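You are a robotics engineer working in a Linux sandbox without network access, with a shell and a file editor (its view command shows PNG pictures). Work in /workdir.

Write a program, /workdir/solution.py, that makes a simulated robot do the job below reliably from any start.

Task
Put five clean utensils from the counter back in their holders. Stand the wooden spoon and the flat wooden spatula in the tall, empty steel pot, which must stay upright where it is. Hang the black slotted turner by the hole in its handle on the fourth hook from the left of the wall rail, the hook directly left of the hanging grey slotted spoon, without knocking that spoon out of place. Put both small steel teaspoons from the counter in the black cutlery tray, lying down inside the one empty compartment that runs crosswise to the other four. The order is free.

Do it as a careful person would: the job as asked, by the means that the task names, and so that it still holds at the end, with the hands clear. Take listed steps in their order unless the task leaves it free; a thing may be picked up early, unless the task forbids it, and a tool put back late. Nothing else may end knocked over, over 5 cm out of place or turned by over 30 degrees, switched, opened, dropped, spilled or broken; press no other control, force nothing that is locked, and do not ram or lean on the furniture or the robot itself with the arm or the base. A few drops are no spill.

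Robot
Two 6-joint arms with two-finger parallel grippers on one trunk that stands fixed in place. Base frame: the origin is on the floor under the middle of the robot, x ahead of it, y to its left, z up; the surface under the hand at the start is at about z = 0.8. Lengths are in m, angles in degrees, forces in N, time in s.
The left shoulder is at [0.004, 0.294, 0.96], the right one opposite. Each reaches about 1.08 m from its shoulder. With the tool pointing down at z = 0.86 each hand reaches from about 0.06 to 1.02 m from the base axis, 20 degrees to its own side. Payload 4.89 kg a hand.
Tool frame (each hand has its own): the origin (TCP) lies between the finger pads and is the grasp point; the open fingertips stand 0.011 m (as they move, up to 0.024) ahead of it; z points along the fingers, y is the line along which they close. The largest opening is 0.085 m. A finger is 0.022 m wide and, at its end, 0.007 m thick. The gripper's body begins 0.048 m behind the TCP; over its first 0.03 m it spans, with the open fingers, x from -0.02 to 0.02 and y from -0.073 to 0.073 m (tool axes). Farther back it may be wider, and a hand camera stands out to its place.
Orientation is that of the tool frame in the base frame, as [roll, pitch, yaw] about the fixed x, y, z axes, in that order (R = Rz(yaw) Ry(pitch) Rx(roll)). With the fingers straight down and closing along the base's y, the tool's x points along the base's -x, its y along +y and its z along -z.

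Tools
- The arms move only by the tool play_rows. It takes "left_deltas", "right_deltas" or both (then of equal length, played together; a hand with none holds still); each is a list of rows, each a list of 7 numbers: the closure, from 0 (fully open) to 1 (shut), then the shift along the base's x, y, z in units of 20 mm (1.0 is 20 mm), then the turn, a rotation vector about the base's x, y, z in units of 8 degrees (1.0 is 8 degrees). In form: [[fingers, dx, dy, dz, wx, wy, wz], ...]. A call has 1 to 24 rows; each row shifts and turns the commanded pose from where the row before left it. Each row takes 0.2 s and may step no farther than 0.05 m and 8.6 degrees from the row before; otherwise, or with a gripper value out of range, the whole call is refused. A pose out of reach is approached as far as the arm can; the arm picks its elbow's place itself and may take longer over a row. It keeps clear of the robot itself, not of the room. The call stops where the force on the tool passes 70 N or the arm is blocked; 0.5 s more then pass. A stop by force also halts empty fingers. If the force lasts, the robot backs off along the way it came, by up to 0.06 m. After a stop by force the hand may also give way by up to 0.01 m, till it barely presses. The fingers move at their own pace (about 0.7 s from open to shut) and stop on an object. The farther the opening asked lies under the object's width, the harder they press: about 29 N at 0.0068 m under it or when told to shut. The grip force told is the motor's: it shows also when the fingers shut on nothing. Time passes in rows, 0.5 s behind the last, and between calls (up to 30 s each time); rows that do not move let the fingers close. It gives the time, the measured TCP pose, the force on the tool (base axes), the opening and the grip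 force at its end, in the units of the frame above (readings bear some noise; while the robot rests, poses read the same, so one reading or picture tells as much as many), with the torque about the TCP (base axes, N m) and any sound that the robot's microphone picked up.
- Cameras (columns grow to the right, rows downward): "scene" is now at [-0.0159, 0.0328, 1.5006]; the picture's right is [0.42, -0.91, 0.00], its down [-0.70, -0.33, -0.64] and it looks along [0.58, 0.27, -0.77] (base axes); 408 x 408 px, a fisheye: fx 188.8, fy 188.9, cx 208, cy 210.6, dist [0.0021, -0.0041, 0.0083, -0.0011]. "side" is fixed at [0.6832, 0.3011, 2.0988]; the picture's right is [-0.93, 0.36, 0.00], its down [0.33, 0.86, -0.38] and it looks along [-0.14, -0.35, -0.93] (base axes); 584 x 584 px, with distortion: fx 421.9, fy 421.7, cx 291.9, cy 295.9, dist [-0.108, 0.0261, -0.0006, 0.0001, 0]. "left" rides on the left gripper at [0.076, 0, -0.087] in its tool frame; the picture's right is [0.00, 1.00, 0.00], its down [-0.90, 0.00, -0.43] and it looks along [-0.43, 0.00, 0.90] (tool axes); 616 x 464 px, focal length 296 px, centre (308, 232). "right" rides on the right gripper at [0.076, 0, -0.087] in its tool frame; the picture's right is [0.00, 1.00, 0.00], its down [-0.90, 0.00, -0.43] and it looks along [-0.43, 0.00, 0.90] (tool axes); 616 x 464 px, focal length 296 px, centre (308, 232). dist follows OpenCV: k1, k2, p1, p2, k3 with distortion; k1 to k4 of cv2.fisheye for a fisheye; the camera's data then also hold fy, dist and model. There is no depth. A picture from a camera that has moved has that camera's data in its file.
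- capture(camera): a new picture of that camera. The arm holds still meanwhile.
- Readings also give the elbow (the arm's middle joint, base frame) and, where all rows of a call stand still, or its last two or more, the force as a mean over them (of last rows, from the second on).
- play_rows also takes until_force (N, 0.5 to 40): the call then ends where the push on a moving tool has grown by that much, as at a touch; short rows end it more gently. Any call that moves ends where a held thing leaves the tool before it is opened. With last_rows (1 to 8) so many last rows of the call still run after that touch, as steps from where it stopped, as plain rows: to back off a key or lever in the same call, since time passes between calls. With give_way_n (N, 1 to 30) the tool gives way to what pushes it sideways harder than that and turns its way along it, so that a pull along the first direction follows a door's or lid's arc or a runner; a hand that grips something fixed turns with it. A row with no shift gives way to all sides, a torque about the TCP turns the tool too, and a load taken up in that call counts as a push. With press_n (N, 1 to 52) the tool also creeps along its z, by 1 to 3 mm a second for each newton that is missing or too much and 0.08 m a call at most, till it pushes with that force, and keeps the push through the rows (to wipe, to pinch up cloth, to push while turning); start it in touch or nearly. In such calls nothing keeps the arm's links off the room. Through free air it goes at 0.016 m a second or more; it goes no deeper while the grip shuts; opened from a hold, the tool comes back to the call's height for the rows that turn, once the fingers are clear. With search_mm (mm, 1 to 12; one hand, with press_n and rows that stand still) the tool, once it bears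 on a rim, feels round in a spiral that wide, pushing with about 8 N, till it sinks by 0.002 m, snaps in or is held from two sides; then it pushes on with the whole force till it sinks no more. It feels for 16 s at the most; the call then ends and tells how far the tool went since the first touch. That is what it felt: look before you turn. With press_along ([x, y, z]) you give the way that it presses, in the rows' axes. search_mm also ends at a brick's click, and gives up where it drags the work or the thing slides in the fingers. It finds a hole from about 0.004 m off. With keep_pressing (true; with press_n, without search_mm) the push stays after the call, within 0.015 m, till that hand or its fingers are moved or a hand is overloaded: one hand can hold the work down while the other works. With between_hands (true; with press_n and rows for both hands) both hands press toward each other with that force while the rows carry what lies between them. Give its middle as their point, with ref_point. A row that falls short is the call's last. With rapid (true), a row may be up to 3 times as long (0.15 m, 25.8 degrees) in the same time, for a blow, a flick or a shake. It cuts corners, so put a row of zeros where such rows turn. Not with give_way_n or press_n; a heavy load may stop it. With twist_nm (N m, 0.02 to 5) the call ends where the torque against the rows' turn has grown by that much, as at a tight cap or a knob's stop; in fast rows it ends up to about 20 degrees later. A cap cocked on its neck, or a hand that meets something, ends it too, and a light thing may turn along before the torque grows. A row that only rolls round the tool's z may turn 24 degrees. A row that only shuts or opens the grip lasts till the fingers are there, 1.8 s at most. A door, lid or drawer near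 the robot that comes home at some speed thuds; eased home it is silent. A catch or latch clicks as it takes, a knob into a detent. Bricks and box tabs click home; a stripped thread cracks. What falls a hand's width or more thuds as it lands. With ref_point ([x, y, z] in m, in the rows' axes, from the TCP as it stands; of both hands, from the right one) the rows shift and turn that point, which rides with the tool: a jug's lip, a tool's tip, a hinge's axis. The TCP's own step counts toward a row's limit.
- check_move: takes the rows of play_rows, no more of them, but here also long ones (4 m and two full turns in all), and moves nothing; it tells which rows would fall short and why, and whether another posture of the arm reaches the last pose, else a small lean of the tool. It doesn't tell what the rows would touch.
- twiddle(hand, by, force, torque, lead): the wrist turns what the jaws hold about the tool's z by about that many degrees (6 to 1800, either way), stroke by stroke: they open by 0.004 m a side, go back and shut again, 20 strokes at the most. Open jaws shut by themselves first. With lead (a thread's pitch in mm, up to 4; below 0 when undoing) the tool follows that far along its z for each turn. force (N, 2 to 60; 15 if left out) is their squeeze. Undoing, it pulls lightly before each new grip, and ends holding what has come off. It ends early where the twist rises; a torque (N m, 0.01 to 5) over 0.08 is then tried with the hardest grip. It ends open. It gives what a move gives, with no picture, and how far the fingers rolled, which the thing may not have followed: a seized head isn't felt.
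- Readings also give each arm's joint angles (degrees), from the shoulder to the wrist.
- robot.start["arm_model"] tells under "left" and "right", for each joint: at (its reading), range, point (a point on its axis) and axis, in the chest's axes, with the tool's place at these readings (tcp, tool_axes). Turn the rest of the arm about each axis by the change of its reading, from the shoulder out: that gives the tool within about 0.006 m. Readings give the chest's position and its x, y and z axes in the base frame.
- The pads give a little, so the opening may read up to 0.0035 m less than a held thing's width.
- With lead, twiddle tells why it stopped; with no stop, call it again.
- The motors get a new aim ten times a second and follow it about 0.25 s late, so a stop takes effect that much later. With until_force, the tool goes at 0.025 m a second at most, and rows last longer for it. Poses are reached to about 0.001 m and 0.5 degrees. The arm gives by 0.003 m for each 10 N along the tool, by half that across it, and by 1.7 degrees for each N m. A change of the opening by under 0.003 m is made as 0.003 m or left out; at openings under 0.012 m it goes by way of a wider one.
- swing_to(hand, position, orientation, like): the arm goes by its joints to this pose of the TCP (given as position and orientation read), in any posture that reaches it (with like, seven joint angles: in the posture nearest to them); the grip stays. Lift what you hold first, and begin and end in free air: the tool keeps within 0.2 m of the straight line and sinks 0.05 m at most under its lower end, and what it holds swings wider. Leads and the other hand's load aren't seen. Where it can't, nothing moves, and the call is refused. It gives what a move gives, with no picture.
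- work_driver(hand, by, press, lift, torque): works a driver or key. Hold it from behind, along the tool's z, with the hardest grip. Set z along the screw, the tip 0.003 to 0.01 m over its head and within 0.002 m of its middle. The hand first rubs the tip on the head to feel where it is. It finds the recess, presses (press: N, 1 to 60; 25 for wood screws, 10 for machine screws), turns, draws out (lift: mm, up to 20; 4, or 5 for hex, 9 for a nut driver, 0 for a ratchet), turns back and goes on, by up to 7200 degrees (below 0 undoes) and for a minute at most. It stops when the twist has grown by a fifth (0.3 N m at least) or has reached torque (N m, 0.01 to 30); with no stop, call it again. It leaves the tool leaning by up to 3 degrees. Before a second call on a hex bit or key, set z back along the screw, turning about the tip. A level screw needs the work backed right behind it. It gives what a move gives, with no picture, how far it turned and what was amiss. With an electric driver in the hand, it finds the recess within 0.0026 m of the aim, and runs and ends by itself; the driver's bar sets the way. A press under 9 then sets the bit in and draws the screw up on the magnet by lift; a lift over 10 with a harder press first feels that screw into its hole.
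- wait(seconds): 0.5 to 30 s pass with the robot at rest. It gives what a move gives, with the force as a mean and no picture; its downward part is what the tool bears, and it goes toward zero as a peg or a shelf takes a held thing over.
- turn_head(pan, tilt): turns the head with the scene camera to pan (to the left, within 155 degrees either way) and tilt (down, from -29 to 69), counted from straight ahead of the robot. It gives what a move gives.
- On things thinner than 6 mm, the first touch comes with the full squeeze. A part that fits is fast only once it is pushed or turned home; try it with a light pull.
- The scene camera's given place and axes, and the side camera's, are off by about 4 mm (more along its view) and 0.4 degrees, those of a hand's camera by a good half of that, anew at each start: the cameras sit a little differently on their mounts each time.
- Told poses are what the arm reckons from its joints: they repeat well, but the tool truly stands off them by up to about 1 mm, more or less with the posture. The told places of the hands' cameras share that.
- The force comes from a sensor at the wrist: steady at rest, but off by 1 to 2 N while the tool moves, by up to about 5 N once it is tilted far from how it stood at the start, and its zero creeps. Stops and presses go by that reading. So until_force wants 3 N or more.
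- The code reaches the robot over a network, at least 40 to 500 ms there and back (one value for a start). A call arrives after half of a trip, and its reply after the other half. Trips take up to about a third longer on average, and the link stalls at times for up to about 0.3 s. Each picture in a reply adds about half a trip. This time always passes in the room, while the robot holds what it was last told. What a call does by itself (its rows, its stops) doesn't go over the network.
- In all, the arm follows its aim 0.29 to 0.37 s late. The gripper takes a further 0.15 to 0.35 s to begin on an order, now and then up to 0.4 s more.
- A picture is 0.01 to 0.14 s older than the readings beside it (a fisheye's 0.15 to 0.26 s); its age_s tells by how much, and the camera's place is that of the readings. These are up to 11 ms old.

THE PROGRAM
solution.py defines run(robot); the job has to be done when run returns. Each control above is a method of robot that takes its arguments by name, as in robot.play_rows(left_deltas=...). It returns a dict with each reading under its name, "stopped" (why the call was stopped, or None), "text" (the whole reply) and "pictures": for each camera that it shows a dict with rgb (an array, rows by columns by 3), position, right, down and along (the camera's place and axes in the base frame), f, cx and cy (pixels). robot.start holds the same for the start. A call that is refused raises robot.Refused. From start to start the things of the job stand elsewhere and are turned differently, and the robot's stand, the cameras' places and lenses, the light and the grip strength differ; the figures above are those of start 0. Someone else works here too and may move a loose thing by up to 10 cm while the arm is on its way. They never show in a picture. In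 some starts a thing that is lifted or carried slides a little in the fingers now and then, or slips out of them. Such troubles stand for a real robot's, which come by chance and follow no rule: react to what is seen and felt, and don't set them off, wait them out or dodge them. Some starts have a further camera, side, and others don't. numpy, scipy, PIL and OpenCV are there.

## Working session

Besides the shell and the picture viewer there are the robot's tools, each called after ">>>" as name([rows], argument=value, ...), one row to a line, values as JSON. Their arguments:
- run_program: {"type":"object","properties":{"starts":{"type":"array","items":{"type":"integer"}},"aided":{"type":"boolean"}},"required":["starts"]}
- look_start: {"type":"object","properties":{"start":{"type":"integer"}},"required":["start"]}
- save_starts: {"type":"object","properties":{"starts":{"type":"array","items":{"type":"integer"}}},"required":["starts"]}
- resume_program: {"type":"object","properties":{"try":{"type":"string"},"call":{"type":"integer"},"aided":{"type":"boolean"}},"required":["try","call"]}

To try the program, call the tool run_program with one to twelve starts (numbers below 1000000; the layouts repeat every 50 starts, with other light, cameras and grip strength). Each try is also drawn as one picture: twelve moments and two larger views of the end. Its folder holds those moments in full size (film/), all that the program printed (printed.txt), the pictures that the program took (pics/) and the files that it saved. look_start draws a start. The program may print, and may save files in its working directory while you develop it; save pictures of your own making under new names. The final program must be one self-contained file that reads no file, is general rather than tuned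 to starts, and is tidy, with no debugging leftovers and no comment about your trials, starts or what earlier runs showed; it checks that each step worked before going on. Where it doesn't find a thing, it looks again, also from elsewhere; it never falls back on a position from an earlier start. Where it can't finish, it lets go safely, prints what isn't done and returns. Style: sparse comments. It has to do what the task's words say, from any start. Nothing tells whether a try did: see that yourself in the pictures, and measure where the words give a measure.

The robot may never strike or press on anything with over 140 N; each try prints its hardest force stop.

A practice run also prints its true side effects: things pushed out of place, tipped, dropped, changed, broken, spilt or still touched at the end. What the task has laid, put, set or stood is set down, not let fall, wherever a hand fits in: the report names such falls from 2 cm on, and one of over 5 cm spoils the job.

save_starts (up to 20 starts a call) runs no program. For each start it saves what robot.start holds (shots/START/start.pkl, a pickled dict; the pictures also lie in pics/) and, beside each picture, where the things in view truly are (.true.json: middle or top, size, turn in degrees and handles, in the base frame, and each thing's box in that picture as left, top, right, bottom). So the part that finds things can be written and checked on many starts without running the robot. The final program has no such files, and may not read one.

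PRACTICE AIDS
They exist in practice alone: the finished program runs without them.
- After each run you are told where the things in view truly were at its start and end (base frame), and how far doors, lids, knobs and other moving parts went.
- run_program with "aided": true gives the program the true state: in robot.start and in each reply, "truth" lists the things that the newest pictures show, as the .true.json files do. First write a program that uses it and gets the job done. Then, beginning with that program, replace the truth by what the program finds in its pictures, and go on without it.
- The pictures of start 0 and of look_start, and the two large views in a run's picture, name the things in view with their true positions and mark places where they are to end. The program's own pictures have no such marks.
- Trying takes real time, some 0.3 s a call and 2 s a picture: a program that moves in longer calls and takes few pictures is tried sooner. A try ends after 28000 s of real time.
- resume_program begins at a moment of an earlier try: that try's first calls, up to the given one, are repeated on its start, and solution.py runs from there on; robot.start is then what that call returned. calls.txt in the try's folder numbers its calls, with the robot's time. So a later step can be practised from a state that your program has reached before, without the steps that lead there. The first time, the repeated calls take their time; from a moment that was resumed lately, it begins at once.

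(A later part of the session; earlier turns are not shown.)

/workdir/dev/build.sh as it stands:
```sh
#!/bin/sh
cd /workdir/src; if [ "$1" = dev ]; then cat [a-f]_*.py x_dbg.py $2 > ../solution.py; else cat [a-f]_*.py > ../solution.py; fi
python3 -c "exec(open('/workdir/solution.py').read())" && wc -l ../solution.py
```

```bash
cd /workdir && dev/build.sh && cp solution.py dev/solution_v40.py && cp -r src dev/src_v40 && sed -n 1,390p solution.py
```

```text
1117 ../solution.py
"""Hangs the turner on its hook, lays the teaspoons in the cutlery tray and stands the wooden utensils in the pot."""

from collections import Counter, namedtuple
from copy import deepcopy
from itertools import product

import cv2
import numpy as np
from scipy import fft, ndimage
from scipy.spatial.distance import cdist
from scipy.spatial.transform import Rotation

X, Y, Z = np.eye(3)
COUNTER = 0.8
WORKTOP = (0.17, 0.9), (-0.55, 0.45)
FRONT = 0.25
TRAVEL = 1.14
FULL_OPENING = 0.085
EMPTY = 0.0015
SLACK = 0.0008
HAND_LENGTH = 0.2422
CAMERA = np.array([0.076, 0, -0.087])
CAMERA_AXES = np.array([[0, 1, 0], [-0.90245, 0, -0.4308], [-0.4308, 0, 0.90245]])


class Setback(Exception):
    """A step did not work out; the job may be tried again."""


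# ---------------------------------------------------------------- geometry

def unit(v):
    return np.asarray(v, float) / np.linalg.norm(v)


def wrap(degrees):
    return (degrees + 180) % 360 - 180


def spin(vector):
    return Rotation.from_rotvec(vector, degrees=True).as_matrix()


def spin_of(R):
    return Rotation.from_matrix(R).as_rotvec(degrees=True)


def bearing(degrees):
    return spin(Z * degrees)[:, 0]


def azimuth(v):
    return np.degrees(np.arctan2(v[1], v[0]))


def tool(heading, pitch=0.0, roll=0.0):
    """Fingers down, camera towards heading; pitch swings the fingers towards the camera's side."""
    return spin(Z * heading) @ spin(Y * -pitch) @ spin(X * roll) @ np.diag([1.0, -1.0, -1.0])


def dipped(heading, dip):
    """The turn of a utensil whose head points towards heading and by dip downwards."""
    return spin(Z * heading) @ spin(Y * dip)


def turn_of(poses, axis=Z):
    """The turns of poses (x, y, z, angle about the axis, dip)."""
    return spin(poses[..., 3:4] * axis) @ spin(poses[..., 4:5] * Y)


def camera_at(eye, target):
    """The tool's pose that has its camera, from below the fingers, look from eye at target."""
    along = unit(target - eye)
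    right = unit(np.cross(Z, along))
    R = np.column_stack([right, np.cross(along, right), along]) @ CAMERA_AXES
    return eye - R @ CAMERA, R


def swing_and_heading(R):
    """Splits the tool's turn into a swing of the fingers from straight down and the camera's heading."""
    axis = np.cross(-Z, R[:, 2])
    size = np.linalg.norm(axis)
    swing = axis * np.degrees(np.arctan2(size, -R[2, 2])) / max(size, 1e-9)
    return swing, azimuth(spin(-swing) @ R[:, 0])


def tip_ahead(opening):
    """How far the fingertips stand ahead of the TCP."""
    return np.sqrt(0.0573 ** 2 - (opening / 2 - 0.006) ** 2) - 0.0333


# ---------------------------------------------------------------- arms

class Arm:
    """One arm. Its poses are a position p and a rotation matrix R of the tool."""

    def __init__(self, robot, readings, side):
        self.robot, self.readings, self.side = robot, readings, side
        self.sign = 1 if side == 'left' else -1
        self.shoulder = np.array([0.06, 0.42 * self.sign, 0.96])
        self.closure = 1 - min(self.width / FULL_OPENING, 1)
        self.aim = self.pose
        self.camera_offset = np.zeros(3)
        self.load = self.lost = None

    def read(self, name):
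        return np.array(self.readings[f'{self.side}_{name}'], float)

    @property
    def pose(self):
        return self.read('position'), Rotation.from_euler('xyz', self.read('orientation'), degrees=True).as_matrix()

    @property
    def width(self):
        return float(self.read('gripper_width'))

    def plane(self, p, R):
        """Azimuth of the upright plane in which the arm folds."""
        wrist = p - HAND_LENGTH * R[:, 2] - self.shoulder
        return azimuth(wrist) + self.sign * np.degrees(np.arcsin(0.127 / max(np.hypot(*wrist[:2]), 0.128)))

    def stretch(self, p, R):
        """The distance that upper arm and forearm have to span."""
        axis = bearing(self.plane(p, R) + 90)
        wrist = p - HAND_LENGTH * R[:, 2] - 0.1 * unit(np.cross(R[:, 2], axis)) + self.sign * 0.127 * axis
        return np.linalg.norm(wrist - self.shoulder)

    def twist(self, p, R):
        """Roughly the last joint's angle from the middle of its range."""
        return wrap(swing_and_heading(R)[1] - self.plane(p, R) - 180)

    def reaches(self, p, R):
        wrist = p - HAND_LENGTH * R[:, 2]
        own, other = (np.linalg.norm((wrist - self.shoulder * (1, side, 1))[:2]) for side in (1, -1))
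        return self.stretch(p, R) <= 0.806 and abs(self.twist(p, R)) <= 160 and own > 0.26 and other > 0.315

    def over(self, p, R):
        """The pose above another at a height that clears all on the counter, drawn in as far as the reach needs."""
        places = np.r_[p[:2], TRAVEL] + np.outer(np.arange(0, 0.2, 0.01), unit((self.shoulder - p) * (1, 1, 0)))
        return next((place for place in places if self.stretch(place, R) <= 0.795), places[-1]), R

    def gets_to(self, p, R):
        """Asks the robot whether the hand can come down to a pose."""
        over = self.over(p, R)
        rows = self.rows(self.line(self.aim, over, 3) + self.line(over, (p, R), 2))
        return 'fall short' not in self.robot.check_move(**rows)['text']

    def rows(self, poses):
        steps = [(self.closure, *(p - before) / 0.02, *spin_of(R @ turn.T) / 8)
                 for (before, turn), (p, R) in zip([self.aim, *poses], poses)]
        return {self.side + '_deltas': np.array(steps).tolist()}

    def play(self, poses, **options):
        """Runs through the poses, one a row. Returns why it stopped early, or None."""
        for first in range(0, len(poses), 24):
            chunk = poses[first:first + 24]
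            self.readings.update(self.robot.play_rows(**self.rows(chunk), **options))
            self.aim = chunk[-1]
            miss, turn = self.pose[0] - self.aim[0], spin_of(self.pose[1] @ self.aim[1].T)
            distance, angle = np.linalg.norm(miss), np.linalg.norm(turn)
            stopped = self.readings['stopped'] or ('it fell short' if distance > 0.01 or angle > 4 else None)
            # The arm comes to rest a little off its aim, so only a share of a small miss is put down to the aim.
            share = 1 if stopped or distance > 0.0025 or angle > 1.5 else 0.25
            self.aim = self.aim[0] + share * miss, spin(share * turn) @ self.aim[1]
            if self.load and self.width < EMPTY:
                self.lost = self.load.utensil, self.load.pose(np.zeros(3))[0]
                self.release(0.014)
                raise Setback(f'the {self.lost[0].name} slipped out')
            if stopped:
                return stopped
        return None

    def line(self, start, end, pace):
        """Poses from start to end, turning the way round that the wrist allows."""
        ends = [np.r_[p, swing_and_heading(R)[0], self.plane(p, R) + 180 + self.twist(p, R)] for p, R in (start, end)]
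        change = ends[1] - ends[0]
        turn = np.linalg.norm(change[3:6]) + abs(change[6])
        count = int(max(np.linalg.norm(change[:3]) / 0.045, turn / 8) / pace) + 1
        return [(v[:3], spin(v[3:6]) @ tool(v[6])) for v in np.linspace(*ends, count + 1)[1:]]

    def move(self, p, R, via=(), pace=1.0):
        stops = [self.aim, *via, (np.array(p), R)]
        poses = [pose for leg in zip(stops, stops[1:]) for pose in self.line(*leg, pace)]
        stopped = self.play(poses + poses[-1:] * 2)
        if stopped:
            raise Setback(f'the {self.side} arm did not get through: {stopped}')

    def shift(self, step, pace=0.5):
        p, R = self.pose
        self.move(p + step, R, pace=pace)

    def rise(self, height):
        if self.pose[0][2] < height - 0.005:
            self.shift(Z * (height - self.pose[0][2]))

    def feel(self, p, R, force=4.0, pace=0.045):
        """Creeps to a pose till it touches something. Returns whether it did."""
        return bool(self.play(self.line(self.aim, (p, R), pace), until_force=force))

    def grip(self, opening):
        self.closure = 1 - opening / FULL_OPENING
        self.play([self.aim] * 2)

    def release(self, room):
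        self.load = None
        self.grip(min(self.width + room, FULL_OPENING))

    def travel(self, p, R, pace=1.0):
        """Goes to a pose over all that stands on the counter. Empty fingers open."""
        self.closure = self.closure if self.load else 0
        self.move(p, R, via=[self.over(*end) for end in (self.pose, (p, R)) if end[0][2] < TRAVEL - 0.02], pace=pace)

    def park(self):
        place = np.array([0.38, 0.58 * self.sign, TRAVEL])
        if np.linalg.norm(self.pose[0] - place) > 0.01:
            if self.width < FULL_OPENING - 0.005:
                self.shift(-0.1 * self.pose[1][:, 2], pace=0.35)
            self.travel(place, tool(180))

    def look(self, masked=True):
        self.readings.update(self.robot.capture(camera=self.side))
        picture = self.readings['pictures'][self.side]
        return View(picture, self.pose[1] @ self.camera_offset, self.width if masked else None)

    def look_down(self, eye, heading=180):
        self.travel(eye - tool(heading) @ CAMERA, tool(heading))
        return self.look()


# ---------------------------------------------------------------- what things look like (mm)

class Shape:
    """An outline, as parts that must all show, each a list of strokes with the thing to their left.
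    Polarity says how surely the thing is brighter (up to 1) or darker (down to -1) than what is behind it,
    strictness how much its weakest part counts."""

    def __init__(self, parts, channel='grey', polarity=0.0, strictness=0.5, step=0.002, R=np.eye(3)):
        points, tangents, labels = [], [], []
        for label, strokes in enumerate(parts):
            for stroke in strokes:
                stroke = np.asarray(stroke, float) @ R.T / 1000
                run = np.r_[0, np.cumsum(np.linalg.norm(np.diff(stroke, axis=0), axis=1))]
                at = np.linspace(0, run[-1], max(int(run[-1] / step), 3) + 1)
                knots = np.column_stack([np.interp(at, run, column) for column in stroke.T])
                chords = np.diff(knots, axis=0)
                points.append(knots[:-1] + chords / 2)
                tangents.append(chords / np.linalg.norm(chords, axis=1, keepdims=True))
                labels += [label] * len(chords)
        self.points, self.tangents, self.labels = np.vstack(points), np.vstack(tangents), np.array(labels)
        self.reach = np.linalg.norm(self.points[:, :2], axis=1).max()
        self.round = np.linalg.norm(self.points[:, :2], axis=1).min() > 0.9 * self.reach
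        self.channel, self.weights, self.strictness = channel, (polarity, 1 - abs(polarity)), strictness

    def at(self, pose):
        return self.points @ turn_of(pose).T + pose[:3]


def sides(sections, sight=-Z):
    """Both edges of a body along x as seen along sight; sections are (x, half width, half thickness, height)."""
    x, wide, thick, height = np.array(sections, float).T
    _, ny, nz = unit(np.cross(X, sight))
    extent = np.hypot(wide * ny, thick * nz) + 1e-9
    middle = np.column_stack([x, 0 * x, height])
    aside = np.column_stack([0 * x, wide ** 2 * ny / extent, thick ** 2 * nz / extent])
    return [middle - aside, (middle + aside)[::-1]]


def oval(centre, length, width, thickness, height):
    t = np.radians(np.linspace(165, 0, 23))
    return [(centre + length * c, width * s, thickness * s, height) for c, s in zip(np.cos(t), np.sin(t))]


def ridge(line, width, sight=-Z):
    """Both edges of a thin bar along a line of points."""
    line = np.array(line, float)
    aside = np.cross(sight, np.gradient(line, axis=0))
    aside *= width / 2 / np.linalg.norm(aside, axis=1, keepdims=True)
    return [line + aside, (line - aside)[::-1]]


def ring(radius, width, height):
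    circle = [bearing(angle) * (radius - width / 2) + Z * height for angle in range(0, 361, 6)]
    quarters = [circle[first:first + 16] for first in range(0, 60, 15)]
    return Shape([ridge(quarter, width) for quarter in quarters], polarity=0.5, step=0.004)


Scores = namedtuple('Scores', 'afar above between_fingers')
Choice = namedtuple('Choice', 'drags flip spot tilt ahead')


class Utensil:
    """A kind of utensil. Its body runs along x towards the head, and it counts as seen from the least scores on.
    It may be gripped at the spots (m along x), tilted by (pitch, roll), with the camera turned by one of the flips
    from the head's side; the first of each is best."""

    def __init__(self, name, body, looks, least, cell, spots, tilts, flips=(0,), slots=(), close_looks=None):
        self.name, self.body, self.looks = name, [np.array(part, float) for part in body], looks
        self.least, self.cell, self.spots, self.tilts, self.flips = least, cell, spots, tilts, flips
        parts = [*map(sides, body[:-1]), sides(body[-1]) + list(slots)]
        self.lying, self.close = Shape(parts, *looks), Shape(parts, *(close_looks or looks))

    def choices(self):
        """All ways to grip it, and to drag it. Tilted fingertips get a hold only past the middle of the head."""
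        head = self.body[-1][:, 0].mean() / 1000
        grips = product([False], self.flips, self.spots, self.tilts, [0])
        upright = product([True], (90, -90), (*self.spots, head), [(0, 0)], (0, 0.006, -0.006))
        on_head = [(True, flip, head, (pitch, 0), 0.004 * np.sign(pitch))
                   for flip, pitch in product(range(-150, 181, 30), range(-30, 31, 15))]
        return [Choice(*way) for way in (*grips, *upright, *on_head)]

    def section(self, spot):
        """Width and height of the middle at a spot, in m."""
        table = np.vstack(self.body) / 1000
        return 2 * np.interp(spot, table[:, 0], table[:, 1]), np.interp(spot, table[:, 0], table[:, 3])

    def outline(self, R, sight, anchor, last=np.inf, looks=None, step=0.002):
        """The body up to x = last, turned by R and seen along sight, from a point on it."""
        parts = [part[part[:, 0] <= last] - 1000 * np.array([anchor[0], 0, 0, anchor[2]]) for part in self.body]
        edges = [sides(part, R.T @ sight) for part in parts if len(part) > 1]
        return Shape(edges, *(looks or self.looks), step=step, R=R)


TEASPOON = Utensil(
    'teaspoon',
    [[(-70, 0, 0, 1), (-68, 3.2, 1, 1), (-60, 4.2, 1, 1), (-40, 3.7, 1, 3), (-15, 3, 1, 7), (5, 2.2, 1, 11),
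      (20, 2.2, 1, 13)],
     oval(46, 24, 14.5, 1, 10.5)],
    looks=('steel', 0.6), close_looks=('grey', 0.25, 0.0), least=Scores(0.38, 0.28, 0.15), cell=0.0015,
    spots=(-0.01, -0.019, 0.0, -0.035, -0.05), tilts=list(product((0, 15, 30, 45), (0, 6, -6, 12, -12))),
    flips=(0, 180))
WOODEN = dict(looks=('wood', 0.7), least=Scores(0.55, 0.62, 0.55), cell=0.003,
              spots=(-0.055, -0.035, -0.075, -0.095, 0.045), tilts=[(0, 0), (0, 10), (0, -10)])
SPOON = Utensil(
    'wooden spoon',
    [[(-150, 0, 0, 6), (-148, 5, 4, 6), (-143, 7, 5.5, 6), (-10, 6.2, 5.5, 6), (64, 5.8, 5.5, 6)],
     oval(107, 43.5, 24.5, 4, 8)],
    **WOODEN)
SPATULA = Utensil(
    'wooden spatula',
    [[(-151, 0, 0, 6), (-148, 7, 4, 6), (-139, 9.7, 5.5, 6), (-126, 9, 5.5, 6), (-112, 6.8, 5.5, 6),
      (-10, 6.2, 5.2, 6), (73, 5.7, 5, 6)],
     [(75, 6, 3, 5), (103, 28.5, 4, 6), (144, 28.5, 1, 10), (149, 0, 0, 10)]],
    **WOODEN)
TURNER = Utensil(
    'turner',
    [[(-168, 0, 0, 8), (-167.5, 3.3, 2.5, 8), (-166, 6.3, 4.3, 8), (-162, 10, 6, 8.2), (-155, 12.2, 7, 8.5),
      (-135, 12.7, 7.7, 9.3), (-110, 12.3, 7.6, 10.3), (-80, 10.5, 7, 11.5), (-44, 8, 6, 13)],
     [(-42, 4, 3, 13), (0, 4, 3, 17), (48, 4, 3, 10)],
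     [(60, 22, 1, 7), (85, 36, 1, 4), (150, 40, 1, 2), (161, 32, 1, 2), (163, 0, 0, 2)]],
    looks=('grey', 0.0), least=Scores(0.3, 0.3, 0.25), cell=0.0025, spots=(-0.024, -0.014), tilts=[(-25, 0), (-15, 0)],
    slots=[edge for y in (-20, -6.6, 6.6, 20) for edge in ridge([(90, y, 4), (141, y, 2)], 4)])
DARK = 'grey', -1.0
HOLE = np.array([-0.155, 0, 0.0085])
FOOT = np.array([0.15, 0, 0.005])

TRAY_END = [(-142, 163), (-140, 170), (-135, 175), (-128, 177), (128, 177), (135, 175), (140, 170), (142, 163)]
TRAY = Shape([[edge for side in (1, -1) for edge in ridge([(x, side * y, 50) for x, y in TRAY_END], 6)],
              [edge for x in (-142, 142) for edge in ridge([(x, -160, 50), (x, 160, 50)], 6)],
              ridge([(-130, 105, 44), (130, 105, 44)], 3),
              [edge for x in (-68, 0, 68) for edge in ridge([(x, -165, 44), (x, 100, 44)], 3)]],
             polarity=0.3, step=0.005)
COMPARTMENT = np.array([0, 0.138, 0.004])
POT, BOWL, DISH = ring(63, 5.5, 116), ring(112, 6, 64), ring(84, 4, 28)
SCALES = Shape([[[(-99, -87, 15), (99, -87, 15)]], [[(111, -75, 15), (111, 75, 15)]],
                [[(99, 87, 15), (-99, 87, 15)]], [[(-111, 75, 15), (-111, -75, 15)]]], polarity=1.0, step=0.004)


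def hook_shape(sight):
    """A rail hook from its free tip: prong, stem and, from the side, the seat between them."""
    prong = [(0, 0, 0), (1.3, 0, -12.4), (2.2, 0, -15.4), (4.6, 0, -18), (8.3, 0, -19)]
    seat = [(8.3, 0, -19), (21.5, 0, -19), (25, 0, -18), (27.6, 0, -15.5), (28.5, 0, -12)]
    stem = [(28.5, 0, -12), (28.5, 0, 28)]
    lines = (prong, seat, stem) if abs(sight[1]) > 0.5 else (prong[:3], stem)
    return Shape([ridge(line, 3.5, sight) for line in lines], 'fine', step=0.001)


def finger_shape(R):
    """The open fingers' pads as their own camera sees them."""
    strokes = [[(-11, 42.5, -18), (-11, 42.5, 5)], [(-7, 42.5, 11), (7, 42.5, 11)],
               [(9.8, 43.5, 9.8), (9.8, 48.5, 9.8)], [(11, 49.5, 6), (11, 49.5, 1)]]
    pads = [[np.array(stroke)[::-side] * [1, side, 1] for stroke in strokes] for side in (1, -1)]
    return Shape(pads, *DARK, step=0.0007, R=R)


# ---------------------------------------------------------------- seeing

def edge_field(image, blur, knee):
    """Per pixel the way to the brighter side, as a vector that is the longer, up to 1, the clearer the edge."""
    smooth = cv2.GaussianBlur(image, (0, 0), blur)
    slope = np.dstack([cv2.Sobel(smooth, cv2.CV_32F, *order, scale=blur / 8) for order in ((1, 0), (0, 1))])
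```

```bash
cd /workdir && sed -n 390,680p solution.py
```

```text
    slope = np.dstack([cv2.Sobel(smooth, cv2.CV_32F, *order, scale=blur / 8) for order in ((1, 0), (0, 1))])
    return slope / (np.linalg.norm(slope, axis=2, keepdims=True) + knee)


class View:
    """A hand camera's picture. Poses of shapes in it are (x, y, z, angle about an axis, dip)."""

    def __init__(self, picture, offset, opening=None):
        self.origin = np.array(picture['position']) + offset
        self.axes = np.array([picture[key] for key in ('right', 'down', 'along')], float)
        self.f, self.centre = picture['f'], np.array([picture['cx'], picture['cy']]) - 0.5
        rgb = picture['rgb'].astype(np.float32)
        self.clear = np.ones(rgb.shape[:2], np.float32)
        if opening is not None:
            self.mask_fingers(opening)
        plain = rgb.mean(2)
        grey = np.log(plain + 12)
        ground = rgb[(self.clear > 0) & (plain <= np.median(plain[self.clear > 0]))].mean(0) + 5
        wood = np.clip((rgb[..., 0] - rgb[..., 2] * ground[0] / ground[2]) / 60, 0, None)
        self.images = {'grey': grey, 'wood': wood, 'steel': grey - np.minimum(wood, 1.2), 'fine': plain / 500}
        self.fields = {}

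    def mask_fingers(self, opening):
        half, tip = opening / 2, tip_ahead(opening)
        slabs = [[(0.011, half - 0.001, half + 0.009, tip), (0.012, half - 0.001, half + 0.016, tip - 0.04)],
                 [(0.018, half - 0.001, half + 0.03, tip - 0.04), (0.022, half - 0.001, 0.076, -0.07)]]
        for slab in slabs:
            for side in (1, -1):
                corners = np.array([(end * x, side * y, z) for x, *ys, z in slab for y in ys for end in (1, -1)])
                seen = (corners - CAMERA) @ CAMERA_AXES.T
                pixels = self.centre + self.f * seen[:, :2] / seen[:, 2:]
                cv2.fillConvexPoly(self.clear, cv2.convexHull(pixels.astype(np.int32)), 0)
        self.clear[-18:] = 0

    def hide(self, points, channel=None):
        """Takes what an outline covers out of sight, or only out of one channel."""
        hull = cv2.convexHull(np.rint(self.project(points)).astype(np.int32))
        cv2.fillConvexPoly(self.images.get(channel, self.clear), hull, 0)
        self.fields = {}

    def project(self, points):
        seen = (points - self.origin) @ self.axes.T
        return self.centre + self.f * seen[..., :2] / np.maximum(seen[..., 2:], 1e-3)

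    def sample(self, image, pixels):
        grid = np.clip(pixels, -9, 9999).astype(np.float32).reshape(-1, pixels.shape[-2], 2)
        return cv2.remap(image, grid, None, cv2.INTER_LINEAR).reshape(pixels.shape[:-1] + image.shape[2:])

    def agreement(self, shape, poses, blur, axis=Z):
        """For each pose, how well each point of the outline lies along an edge."""
        key = shape.channel, blur
        if key not in self.fields:
            self.fields[key] = edge_field(self.images[shape.channel], blur, 0.03) * self.clear[..., None]
        turns = turn_of(poses, axis).swapaxes(1, 2)
        points = shape.points @ turns + poses[:, None, :3]
        pixels = self.project(points)
        along = self.project(points + 0.0005 * shape.tangents @ turns) - pixels
        edges = self.sample(self.fields[key], pixels)
        strength = np.hypot(edges[..., 0], edges[..., 1])
        cosine = edges[..., 0] * along[..., 1] - edges[..., 1] * along[..., 0]
        cosine /= strength * np.hypot(along[..., 0], along[..., 1]) + 1e-9
        return strength * (shape.weights[0] * cosine + shape.weights[1] * (2 * cosine ** 2 - 1))

    def parts(self, shape, pose, axis=Z):
        """For each part its mean agreement and the share of it that is in sight."""
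        def pixels(points):
            return self.project(points @ turn_of(pose, axis).T + pose[:3])

        agree = self.agreement(shape, pose[None], 1.0, axis)[0]
        seen = self.sample(self.clear, pixels(shape.points))
        if shape.channel == 'steel':
            around = [shape.points + gap * np.cross(shape.tangents, Z) for gap in (0.004, 0.007, 0.01)]
            shades = self.sample(self.images['steel'], pixels(np.array([shape.points * [1, 0.4, 1], *around])))
            agree = (agree + seen * np.tanh((shades[0] - shades[1:].max(0)) / 0.3)) / 2
        sizes, in_sight = np.bincount(shape.labels), np.bincount(shape.labels, seen)
        return np.bincount(shape.labels, agree) / np.maximum(in_sight, 0.4 * sizes), in_sight / sizes

    def score(self, shape, pose, axis=Z, whole=True):
        """From 0 (chance) to 1, held down by the weakest part. Unless whole, parts out of sight do not count."""
        parts, shares = self.parts(shape, pose, axis)
        parts = parts if whole else parts[shares > 0.3]
        return parts.mean() + shape.strictness * (parts.min() - parts.mean()) if len(parts) else 0.0

    def search(self, shape, area, cell, count):
        """Likely poses of a shape that lies on the counter, within area (x0, x1, y0, y1)."""
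        pad = int(shape.reach / cell) + 2
        xs, ys = (np.arange(area[i] - pad * cell, area[i + 1] + pad * cell, cell) for i in (0, 2))
        height = COUNTER + shape.points[:, 2].mean()
        pixels = self.project(np.stack([*np.meshgrid(xs, ys), np.full((len(ys), len(xs)), height)], -1))
        blur = 0.35 * cell * self.f / (self.origin[2] - height)
        field = edge_field(self.sample(cv2.GaussianBlur(self.images[shape.channel], (0, 0), blur), pixels), 0.8, 0.03)
        field = (field[..., 1] - 1j * field[..., 0]) * cv2.erode(self.sample(self.clear, pixels), np.ones((5, 5)))
        size = [cv2.getOptimalDFTSize(n) for n in field.shape]
        spectra = [fft.fft2(harmonic, size) for harmonic in (field, field ** 2 / (abs(field) + 1e-6))]
        best = np.full((len(ys) - 2 * pad, len(xs) - 2 * pad), -np.inf, np.float32)
        best_yaw = np.zeros_like(best)
        for yaw in np.arange(0, 360, 360 if shape.round else np.degrees(1.3 * cell / shape.reach)):
            turn = spin(Z * -yaw)
            spots = np.rint((shape.points @ turn)[:, 1::-1] / cell).astype(int)
            tangents = shape.tangents @ turn @ [1, 1j, 0]
            total = 0
            for power, (weight, spectrum) in enumerate(zip(shape.weights, spectra), 1):
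                if weight:
                    stencil = np.zeros(size, np.complex64)
                    np.add.at(stencil, tuple(spots.T), weight * tangents ** power)
                    total = total + spectrum * fft.fft2(stencil).conj()
            match = fft.ifft2(total).real[pad:len(ys) - pad, pad:len(xs) - pad]
            best_yaw[match > best] = yaw
            best = np.maximum(best, match)
        peaks = np.argwhere(best == ndimage.maximum_filter(best, int(0.02 / cell)))
        peaks = peaks[np.argsort(-best[tuple(peaks.T)])[:count]]
        return [self.settle(shape, (xs[j + pad], ys[i + pad], COUNTER, best_yaw[i, j])) for i, j in peaks]

    def settle(self, shape, pose, span=0.0):
        """The best fitting pose on the counter near the given one."""
        moves = [X, Y] if shape.round else [X, Y, turning(shape.reach)]
        return fit([self], shape, pose, moves, [span] * len(moves))


def turning(radius):
    """The move of a pose's angle that carries a point at this radius by one metre."""
    return 0, 0, 0, np.degrees(1 / radius)


def best_trial(views, shape, trials, blur, axis=Z):
    chunks = np.array_split(trials, len(trials) // 3000 + 1)
    totals = [sum(view.agreement(shape, chunk, blur, axis).sum(1) for view in views) for chunk in chunks]
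    return np.concatenate(totals).argmax()


def fit(views, shape, pose, moves, spans=(), axis=Z):
    """Varies a pose by the moves till the outline fits best, after a scan over the spans (m) of the moves."""
    def mix(ranges):
        return np.stack(np.meshgrid(*ranges), -1).reshape(-1, len(moves)) @ moves

    moves = np.array([np.r_[move, 0, 0][:5] for move in moves])
    pose = np.r_[pose, 0.0, 0.0][:5]
    pixel = np.linalg.norm(views[0].origin - pose[:3]) / views[0].f
    if any(spans):
        scans = [np.linspace(-span, span, 2 * int(span / pixel / 2) + 1) * (span > 2 * pixel) for span in spans]
        trials = pose + mix(scans)
        pose = trials[best_trial(views, shape, trials, 1.5, axis)]
    steps = mix([(0, -pixel, pixel)] * len(moves))
    for blur, size in ((1.5, 1), (1.0, 0.5), (1.0, 0.2)):
        for _ in range(6):
            step = best_trial(views, shape, pose + size * steps, blur, axis)
            if step == 0:
                break
            pose = pose + size * steps[step]
    return pose


def find(views, shape, cell, least):
    """Places on the counter where a shape shows well in some view, by how much all views support them."""
    found = []
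    for view in views:
        x, y, _ = view.origin
        area = np.r_[np.clip((x - 0.08, x + 0.34), *WORKTOP[0]), np.clip((y - 0.3, y + 0.3), *WORKTOP[1])]
        for place in view.search(shape, area, cell, 4):
            if view.score(shape, place) > least:
                scores = np.array([other.score(shape, other.settle(shape, place)) for other in views])
                found.append((view.score(shape, place) + np.maximum(scores - 0.3, 0).sum(), place))
    return sorted(found, key=lambda entry: -entry[0])


def overlaps(outline, others):
    return any((cdist(outline[:, :2], other[:, :2]).min(1) < 0.012).mean() > 0.5 for other in others)


def clearness(views, shape, place):
    """The mean score of the three views that show a shape best."""
    return np.mean(sorted(view.score(shape, view.settle(shape, place)) for view in views)[-3:])


def find_dim(views, earlier):
    """Places of teaspoons that mirror something dark, told from other edges by being new since the earlier views."""
    shape, found = TEASPOON.close, []
    for _, place in find(views, shape, TEASPOON.cell, 0.42):
        if not overlaps(shape.at(place), (shape.at(other) for _, other in found)):
            now = clearness(views, shape, place)
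            if now > 0.45:
                found.append((now - clearness(earlier, shape, place), place))
    return [(novelty, place) for novelty, place in found if novelty > 0.18]


def find_new(views, earlier, shape, cell, near):
    """Places near a point, each end at any height, by how much better the views show a shape than earlier ones."""
    found, lifts = [], np.array(list(product(np.arange(0, 0.13, 0.004), repeat=2))).T
    moves = [X, Y, Z, turning(shape.reach), (0, *turning(shape.reach))]
    for view in views:
        for place in view.search(shape, np.repeat(near[:2], 2) + (-0.12, 0.12, -0.12, 0.12), cell, 4):
            ends = place[:3] + np.outer((-shape.reach, shape.reach), bearing(place[3]))
            rays = (view.origin - ends) / (view.origin[2] - COUNTER)
            tail, head = ends[:, None] + lifts[..., None] * rays[:, None]
            x, y, z = (head - tail).T
            trials = np.column_stack([(tail + head) / 2, azimuth((x, y)), azimuth((np.hypot(x, y), -z))])
            place = fit(views, shape, trials[best_trial(views, shape, trials, 1.5)], moves)
            before = clearness(earlier, shape, fit(earlier, shape, place, moves))
            found.append((clearness(views, shape, place) - before, place))
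    return sorted(found, key=lambda entry: -entry[0])


# ---------------------------------------------------------------- grasps

def hand_outline(opening):
    """Points on the gripper and its camera, and where the fingertips close, in the tool's frame."""
    half, tip = opening / 2, tip_ahead(opening)
    corners = np.array([(0.011, 0, tip), (0.011, half + 0.007, tip), (0.011, half + 0.013, tip - 0.008),
                        (0.012, half + 0.013, tip - 0.04), (0.016, half + 0.031, tip - 0.051), (0.016, 0.066, -0.064),
                        (0.016, 0.066, -0.074), (0.03, 0.045, -0.1), (0.04, 0.04, -0.2)])
    flank = np.vstack([np.linspace(a, b, int(np.linalg.norm(b - a) / 0.004) + 2) for a, b in zip(corners, corners[1:])])
    camera = list(product(np.linspace(-0.06, 0.1, 41), np.linspace(-0.02, 0.02, 5), [-0.082]))
    return np.vstack([camera, *(flank * (x, y, 1) for x, y in product((-1, 0, 1), (-1, 1)))])


class Grasp:
    """A way to take a lying utensil, or to drag it with the shut fingers set on it.
    p and R tell where the utensil's frame then stands in the tool's frame."""

    def __init__(self, arm, utensil, place, choice):
        self.drags, flip, spot, (pitch, roll), ahead = choice
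        self.arm, self.utensil, self.place, self.choice = arm, utensil, place, choice
        self.heading = place[3] + flip
        self.width, height = utensil.section(spot)
        self.held = np.array([spot, 0, height]) + ahead * bearing(flip)
        self.opening = 0 if self.drags else self.width + 0.014
        frame, R = turn_of(place), tool(flip, pitch, roll)
        hand = hand_outline(self.opening) @ R.T
        depth = (height + hand[:, 2].min()) / R[2, 2]
        self.touch = place[:3] + frame @ (self.held - depth * R[:, 2]), frame @ R
        self.hand = self.touch[0] + hand @ frame.T + Z * 0.005 * self.drags
        self.R = tool(flip, pitch).T
        self.p = Z * (depth + SLACK) - self.R @ self.held

    def possible(self):
        p, R = self.touch
        height = self.place[2] + turn_of(self.place)[2] @ self.held - COUNTER
        return height > 0.005 and R[2, 2] < -0.64 and self.arm.reaches(p + Z * 0.18, R)

    def room(self, obstacles):
        """The room round the hand, up to what is plenty. Obstacles are solid from their points down."""
        hand = self.hand[self.hand[:, 2] < obstacles[:, 2].max(initial=0) + 0.008]
        above = np.maximum(hand[:, 2:] - obstacles[:, 2], 0)
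        return np.sqrt((cdist(hand[:, :2], obstacles[:, :2], 'sqeuclidean') + above ** 2).min(initial=0.008 ** 2))

    def merit(self, obstacles):
        """Points for the room round the hand, less what the choice costs."""
        drags, flip, spot, tilt, ahead = self.choice
        cost = 50 * abs(spot - self.utensil.spots[0]) + abs(self.arm.twist(*self.touch)) / 200
        if drags:
            cost += 12 - 200 * min(self.width, 0.03) + 0.05 * abs(tilt[0]) + 100 * abs(ahead) + (abs(flip) != 90)
        else:
            cost += np.abs(np.subtract(tilt, self.utensil.tilts[0])) @ (0.15, 0.4) + flip / 200
        return np.interp(self.room(obstacles), (0.001, 0.004, 0.008), (-20, 4, 8)) - cost

    def pose(self, point):
        """Where a point of the held utensil is, and how the utensil is turned."""
        p, R = self.arm.pose
        return p + R @ (self.p + self.R @ point), R @ self.R

    def hand_for(self, point, p, R):
        """The tool's pose that brings a point of the utensil to p, with the utensil turned by R."""
        R = R @ self.R.T
        return p - R @ (self.p + self.R @ point), R

    def sight(self, view, anchor, spans, least, **outline):
        """Corrects p and R from a picture. Spans (m): along and above the utensil, and its pivoting."""
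        at, R = self.pose(anchor)
        shape = self.utensil.outline(R, unit(at - view.origin), anchor, **outline)
        moves = [move for move, span in zip([R[:, 0], R[:, 2], turning(shape.reach)], spans) if span]
        pose = fit([view], shape, at, moves, [span for span in spans if span], R[:, 1])
        if view.score(shape, pose, R[:, 1], whole=False) < least:
            return False
        R = spin(R[:, 1] * pose[3]) @ R
        p, hand = self.arm.pose
        self.p, self.R = hand.T @ (pose[:3] - R @ anchor - p), hand.T @ R
        return True


# ---------------------------------------------------------------- the job

HOOK_SPACING = 0.093
HUNG = np.array([0.016, 0, -0.0205])
# The hole's way along the hook: mm from the tip in x and z, and the handle's greatest angle from upright.
THREAD = [(0.6, -6, 76), (1.4, -9, 68), (2.4, -11.8, 61), (3.9, -13.9, 50), (5.4, -15.2, 42), (7, -16.4, 33),
          (9.4, -17.8, 21), (12.4, -18.6, 10), (14, -19.5, 2)]
NUDGES = [(1.2, 0), (1.2, 1.5), (1.2, -1.5), (2.7, 0), (-0.3, 0)]
SURVEY = [(0.27, 0.2), (0.42, 0.3), (0.54, 0.14), (0.27, -0.2), (0.52, -0.22), (0.4, -0.01)]
WIDER_SURVEY = [(0.33, 0.48), (0.36, -0.42)]
```

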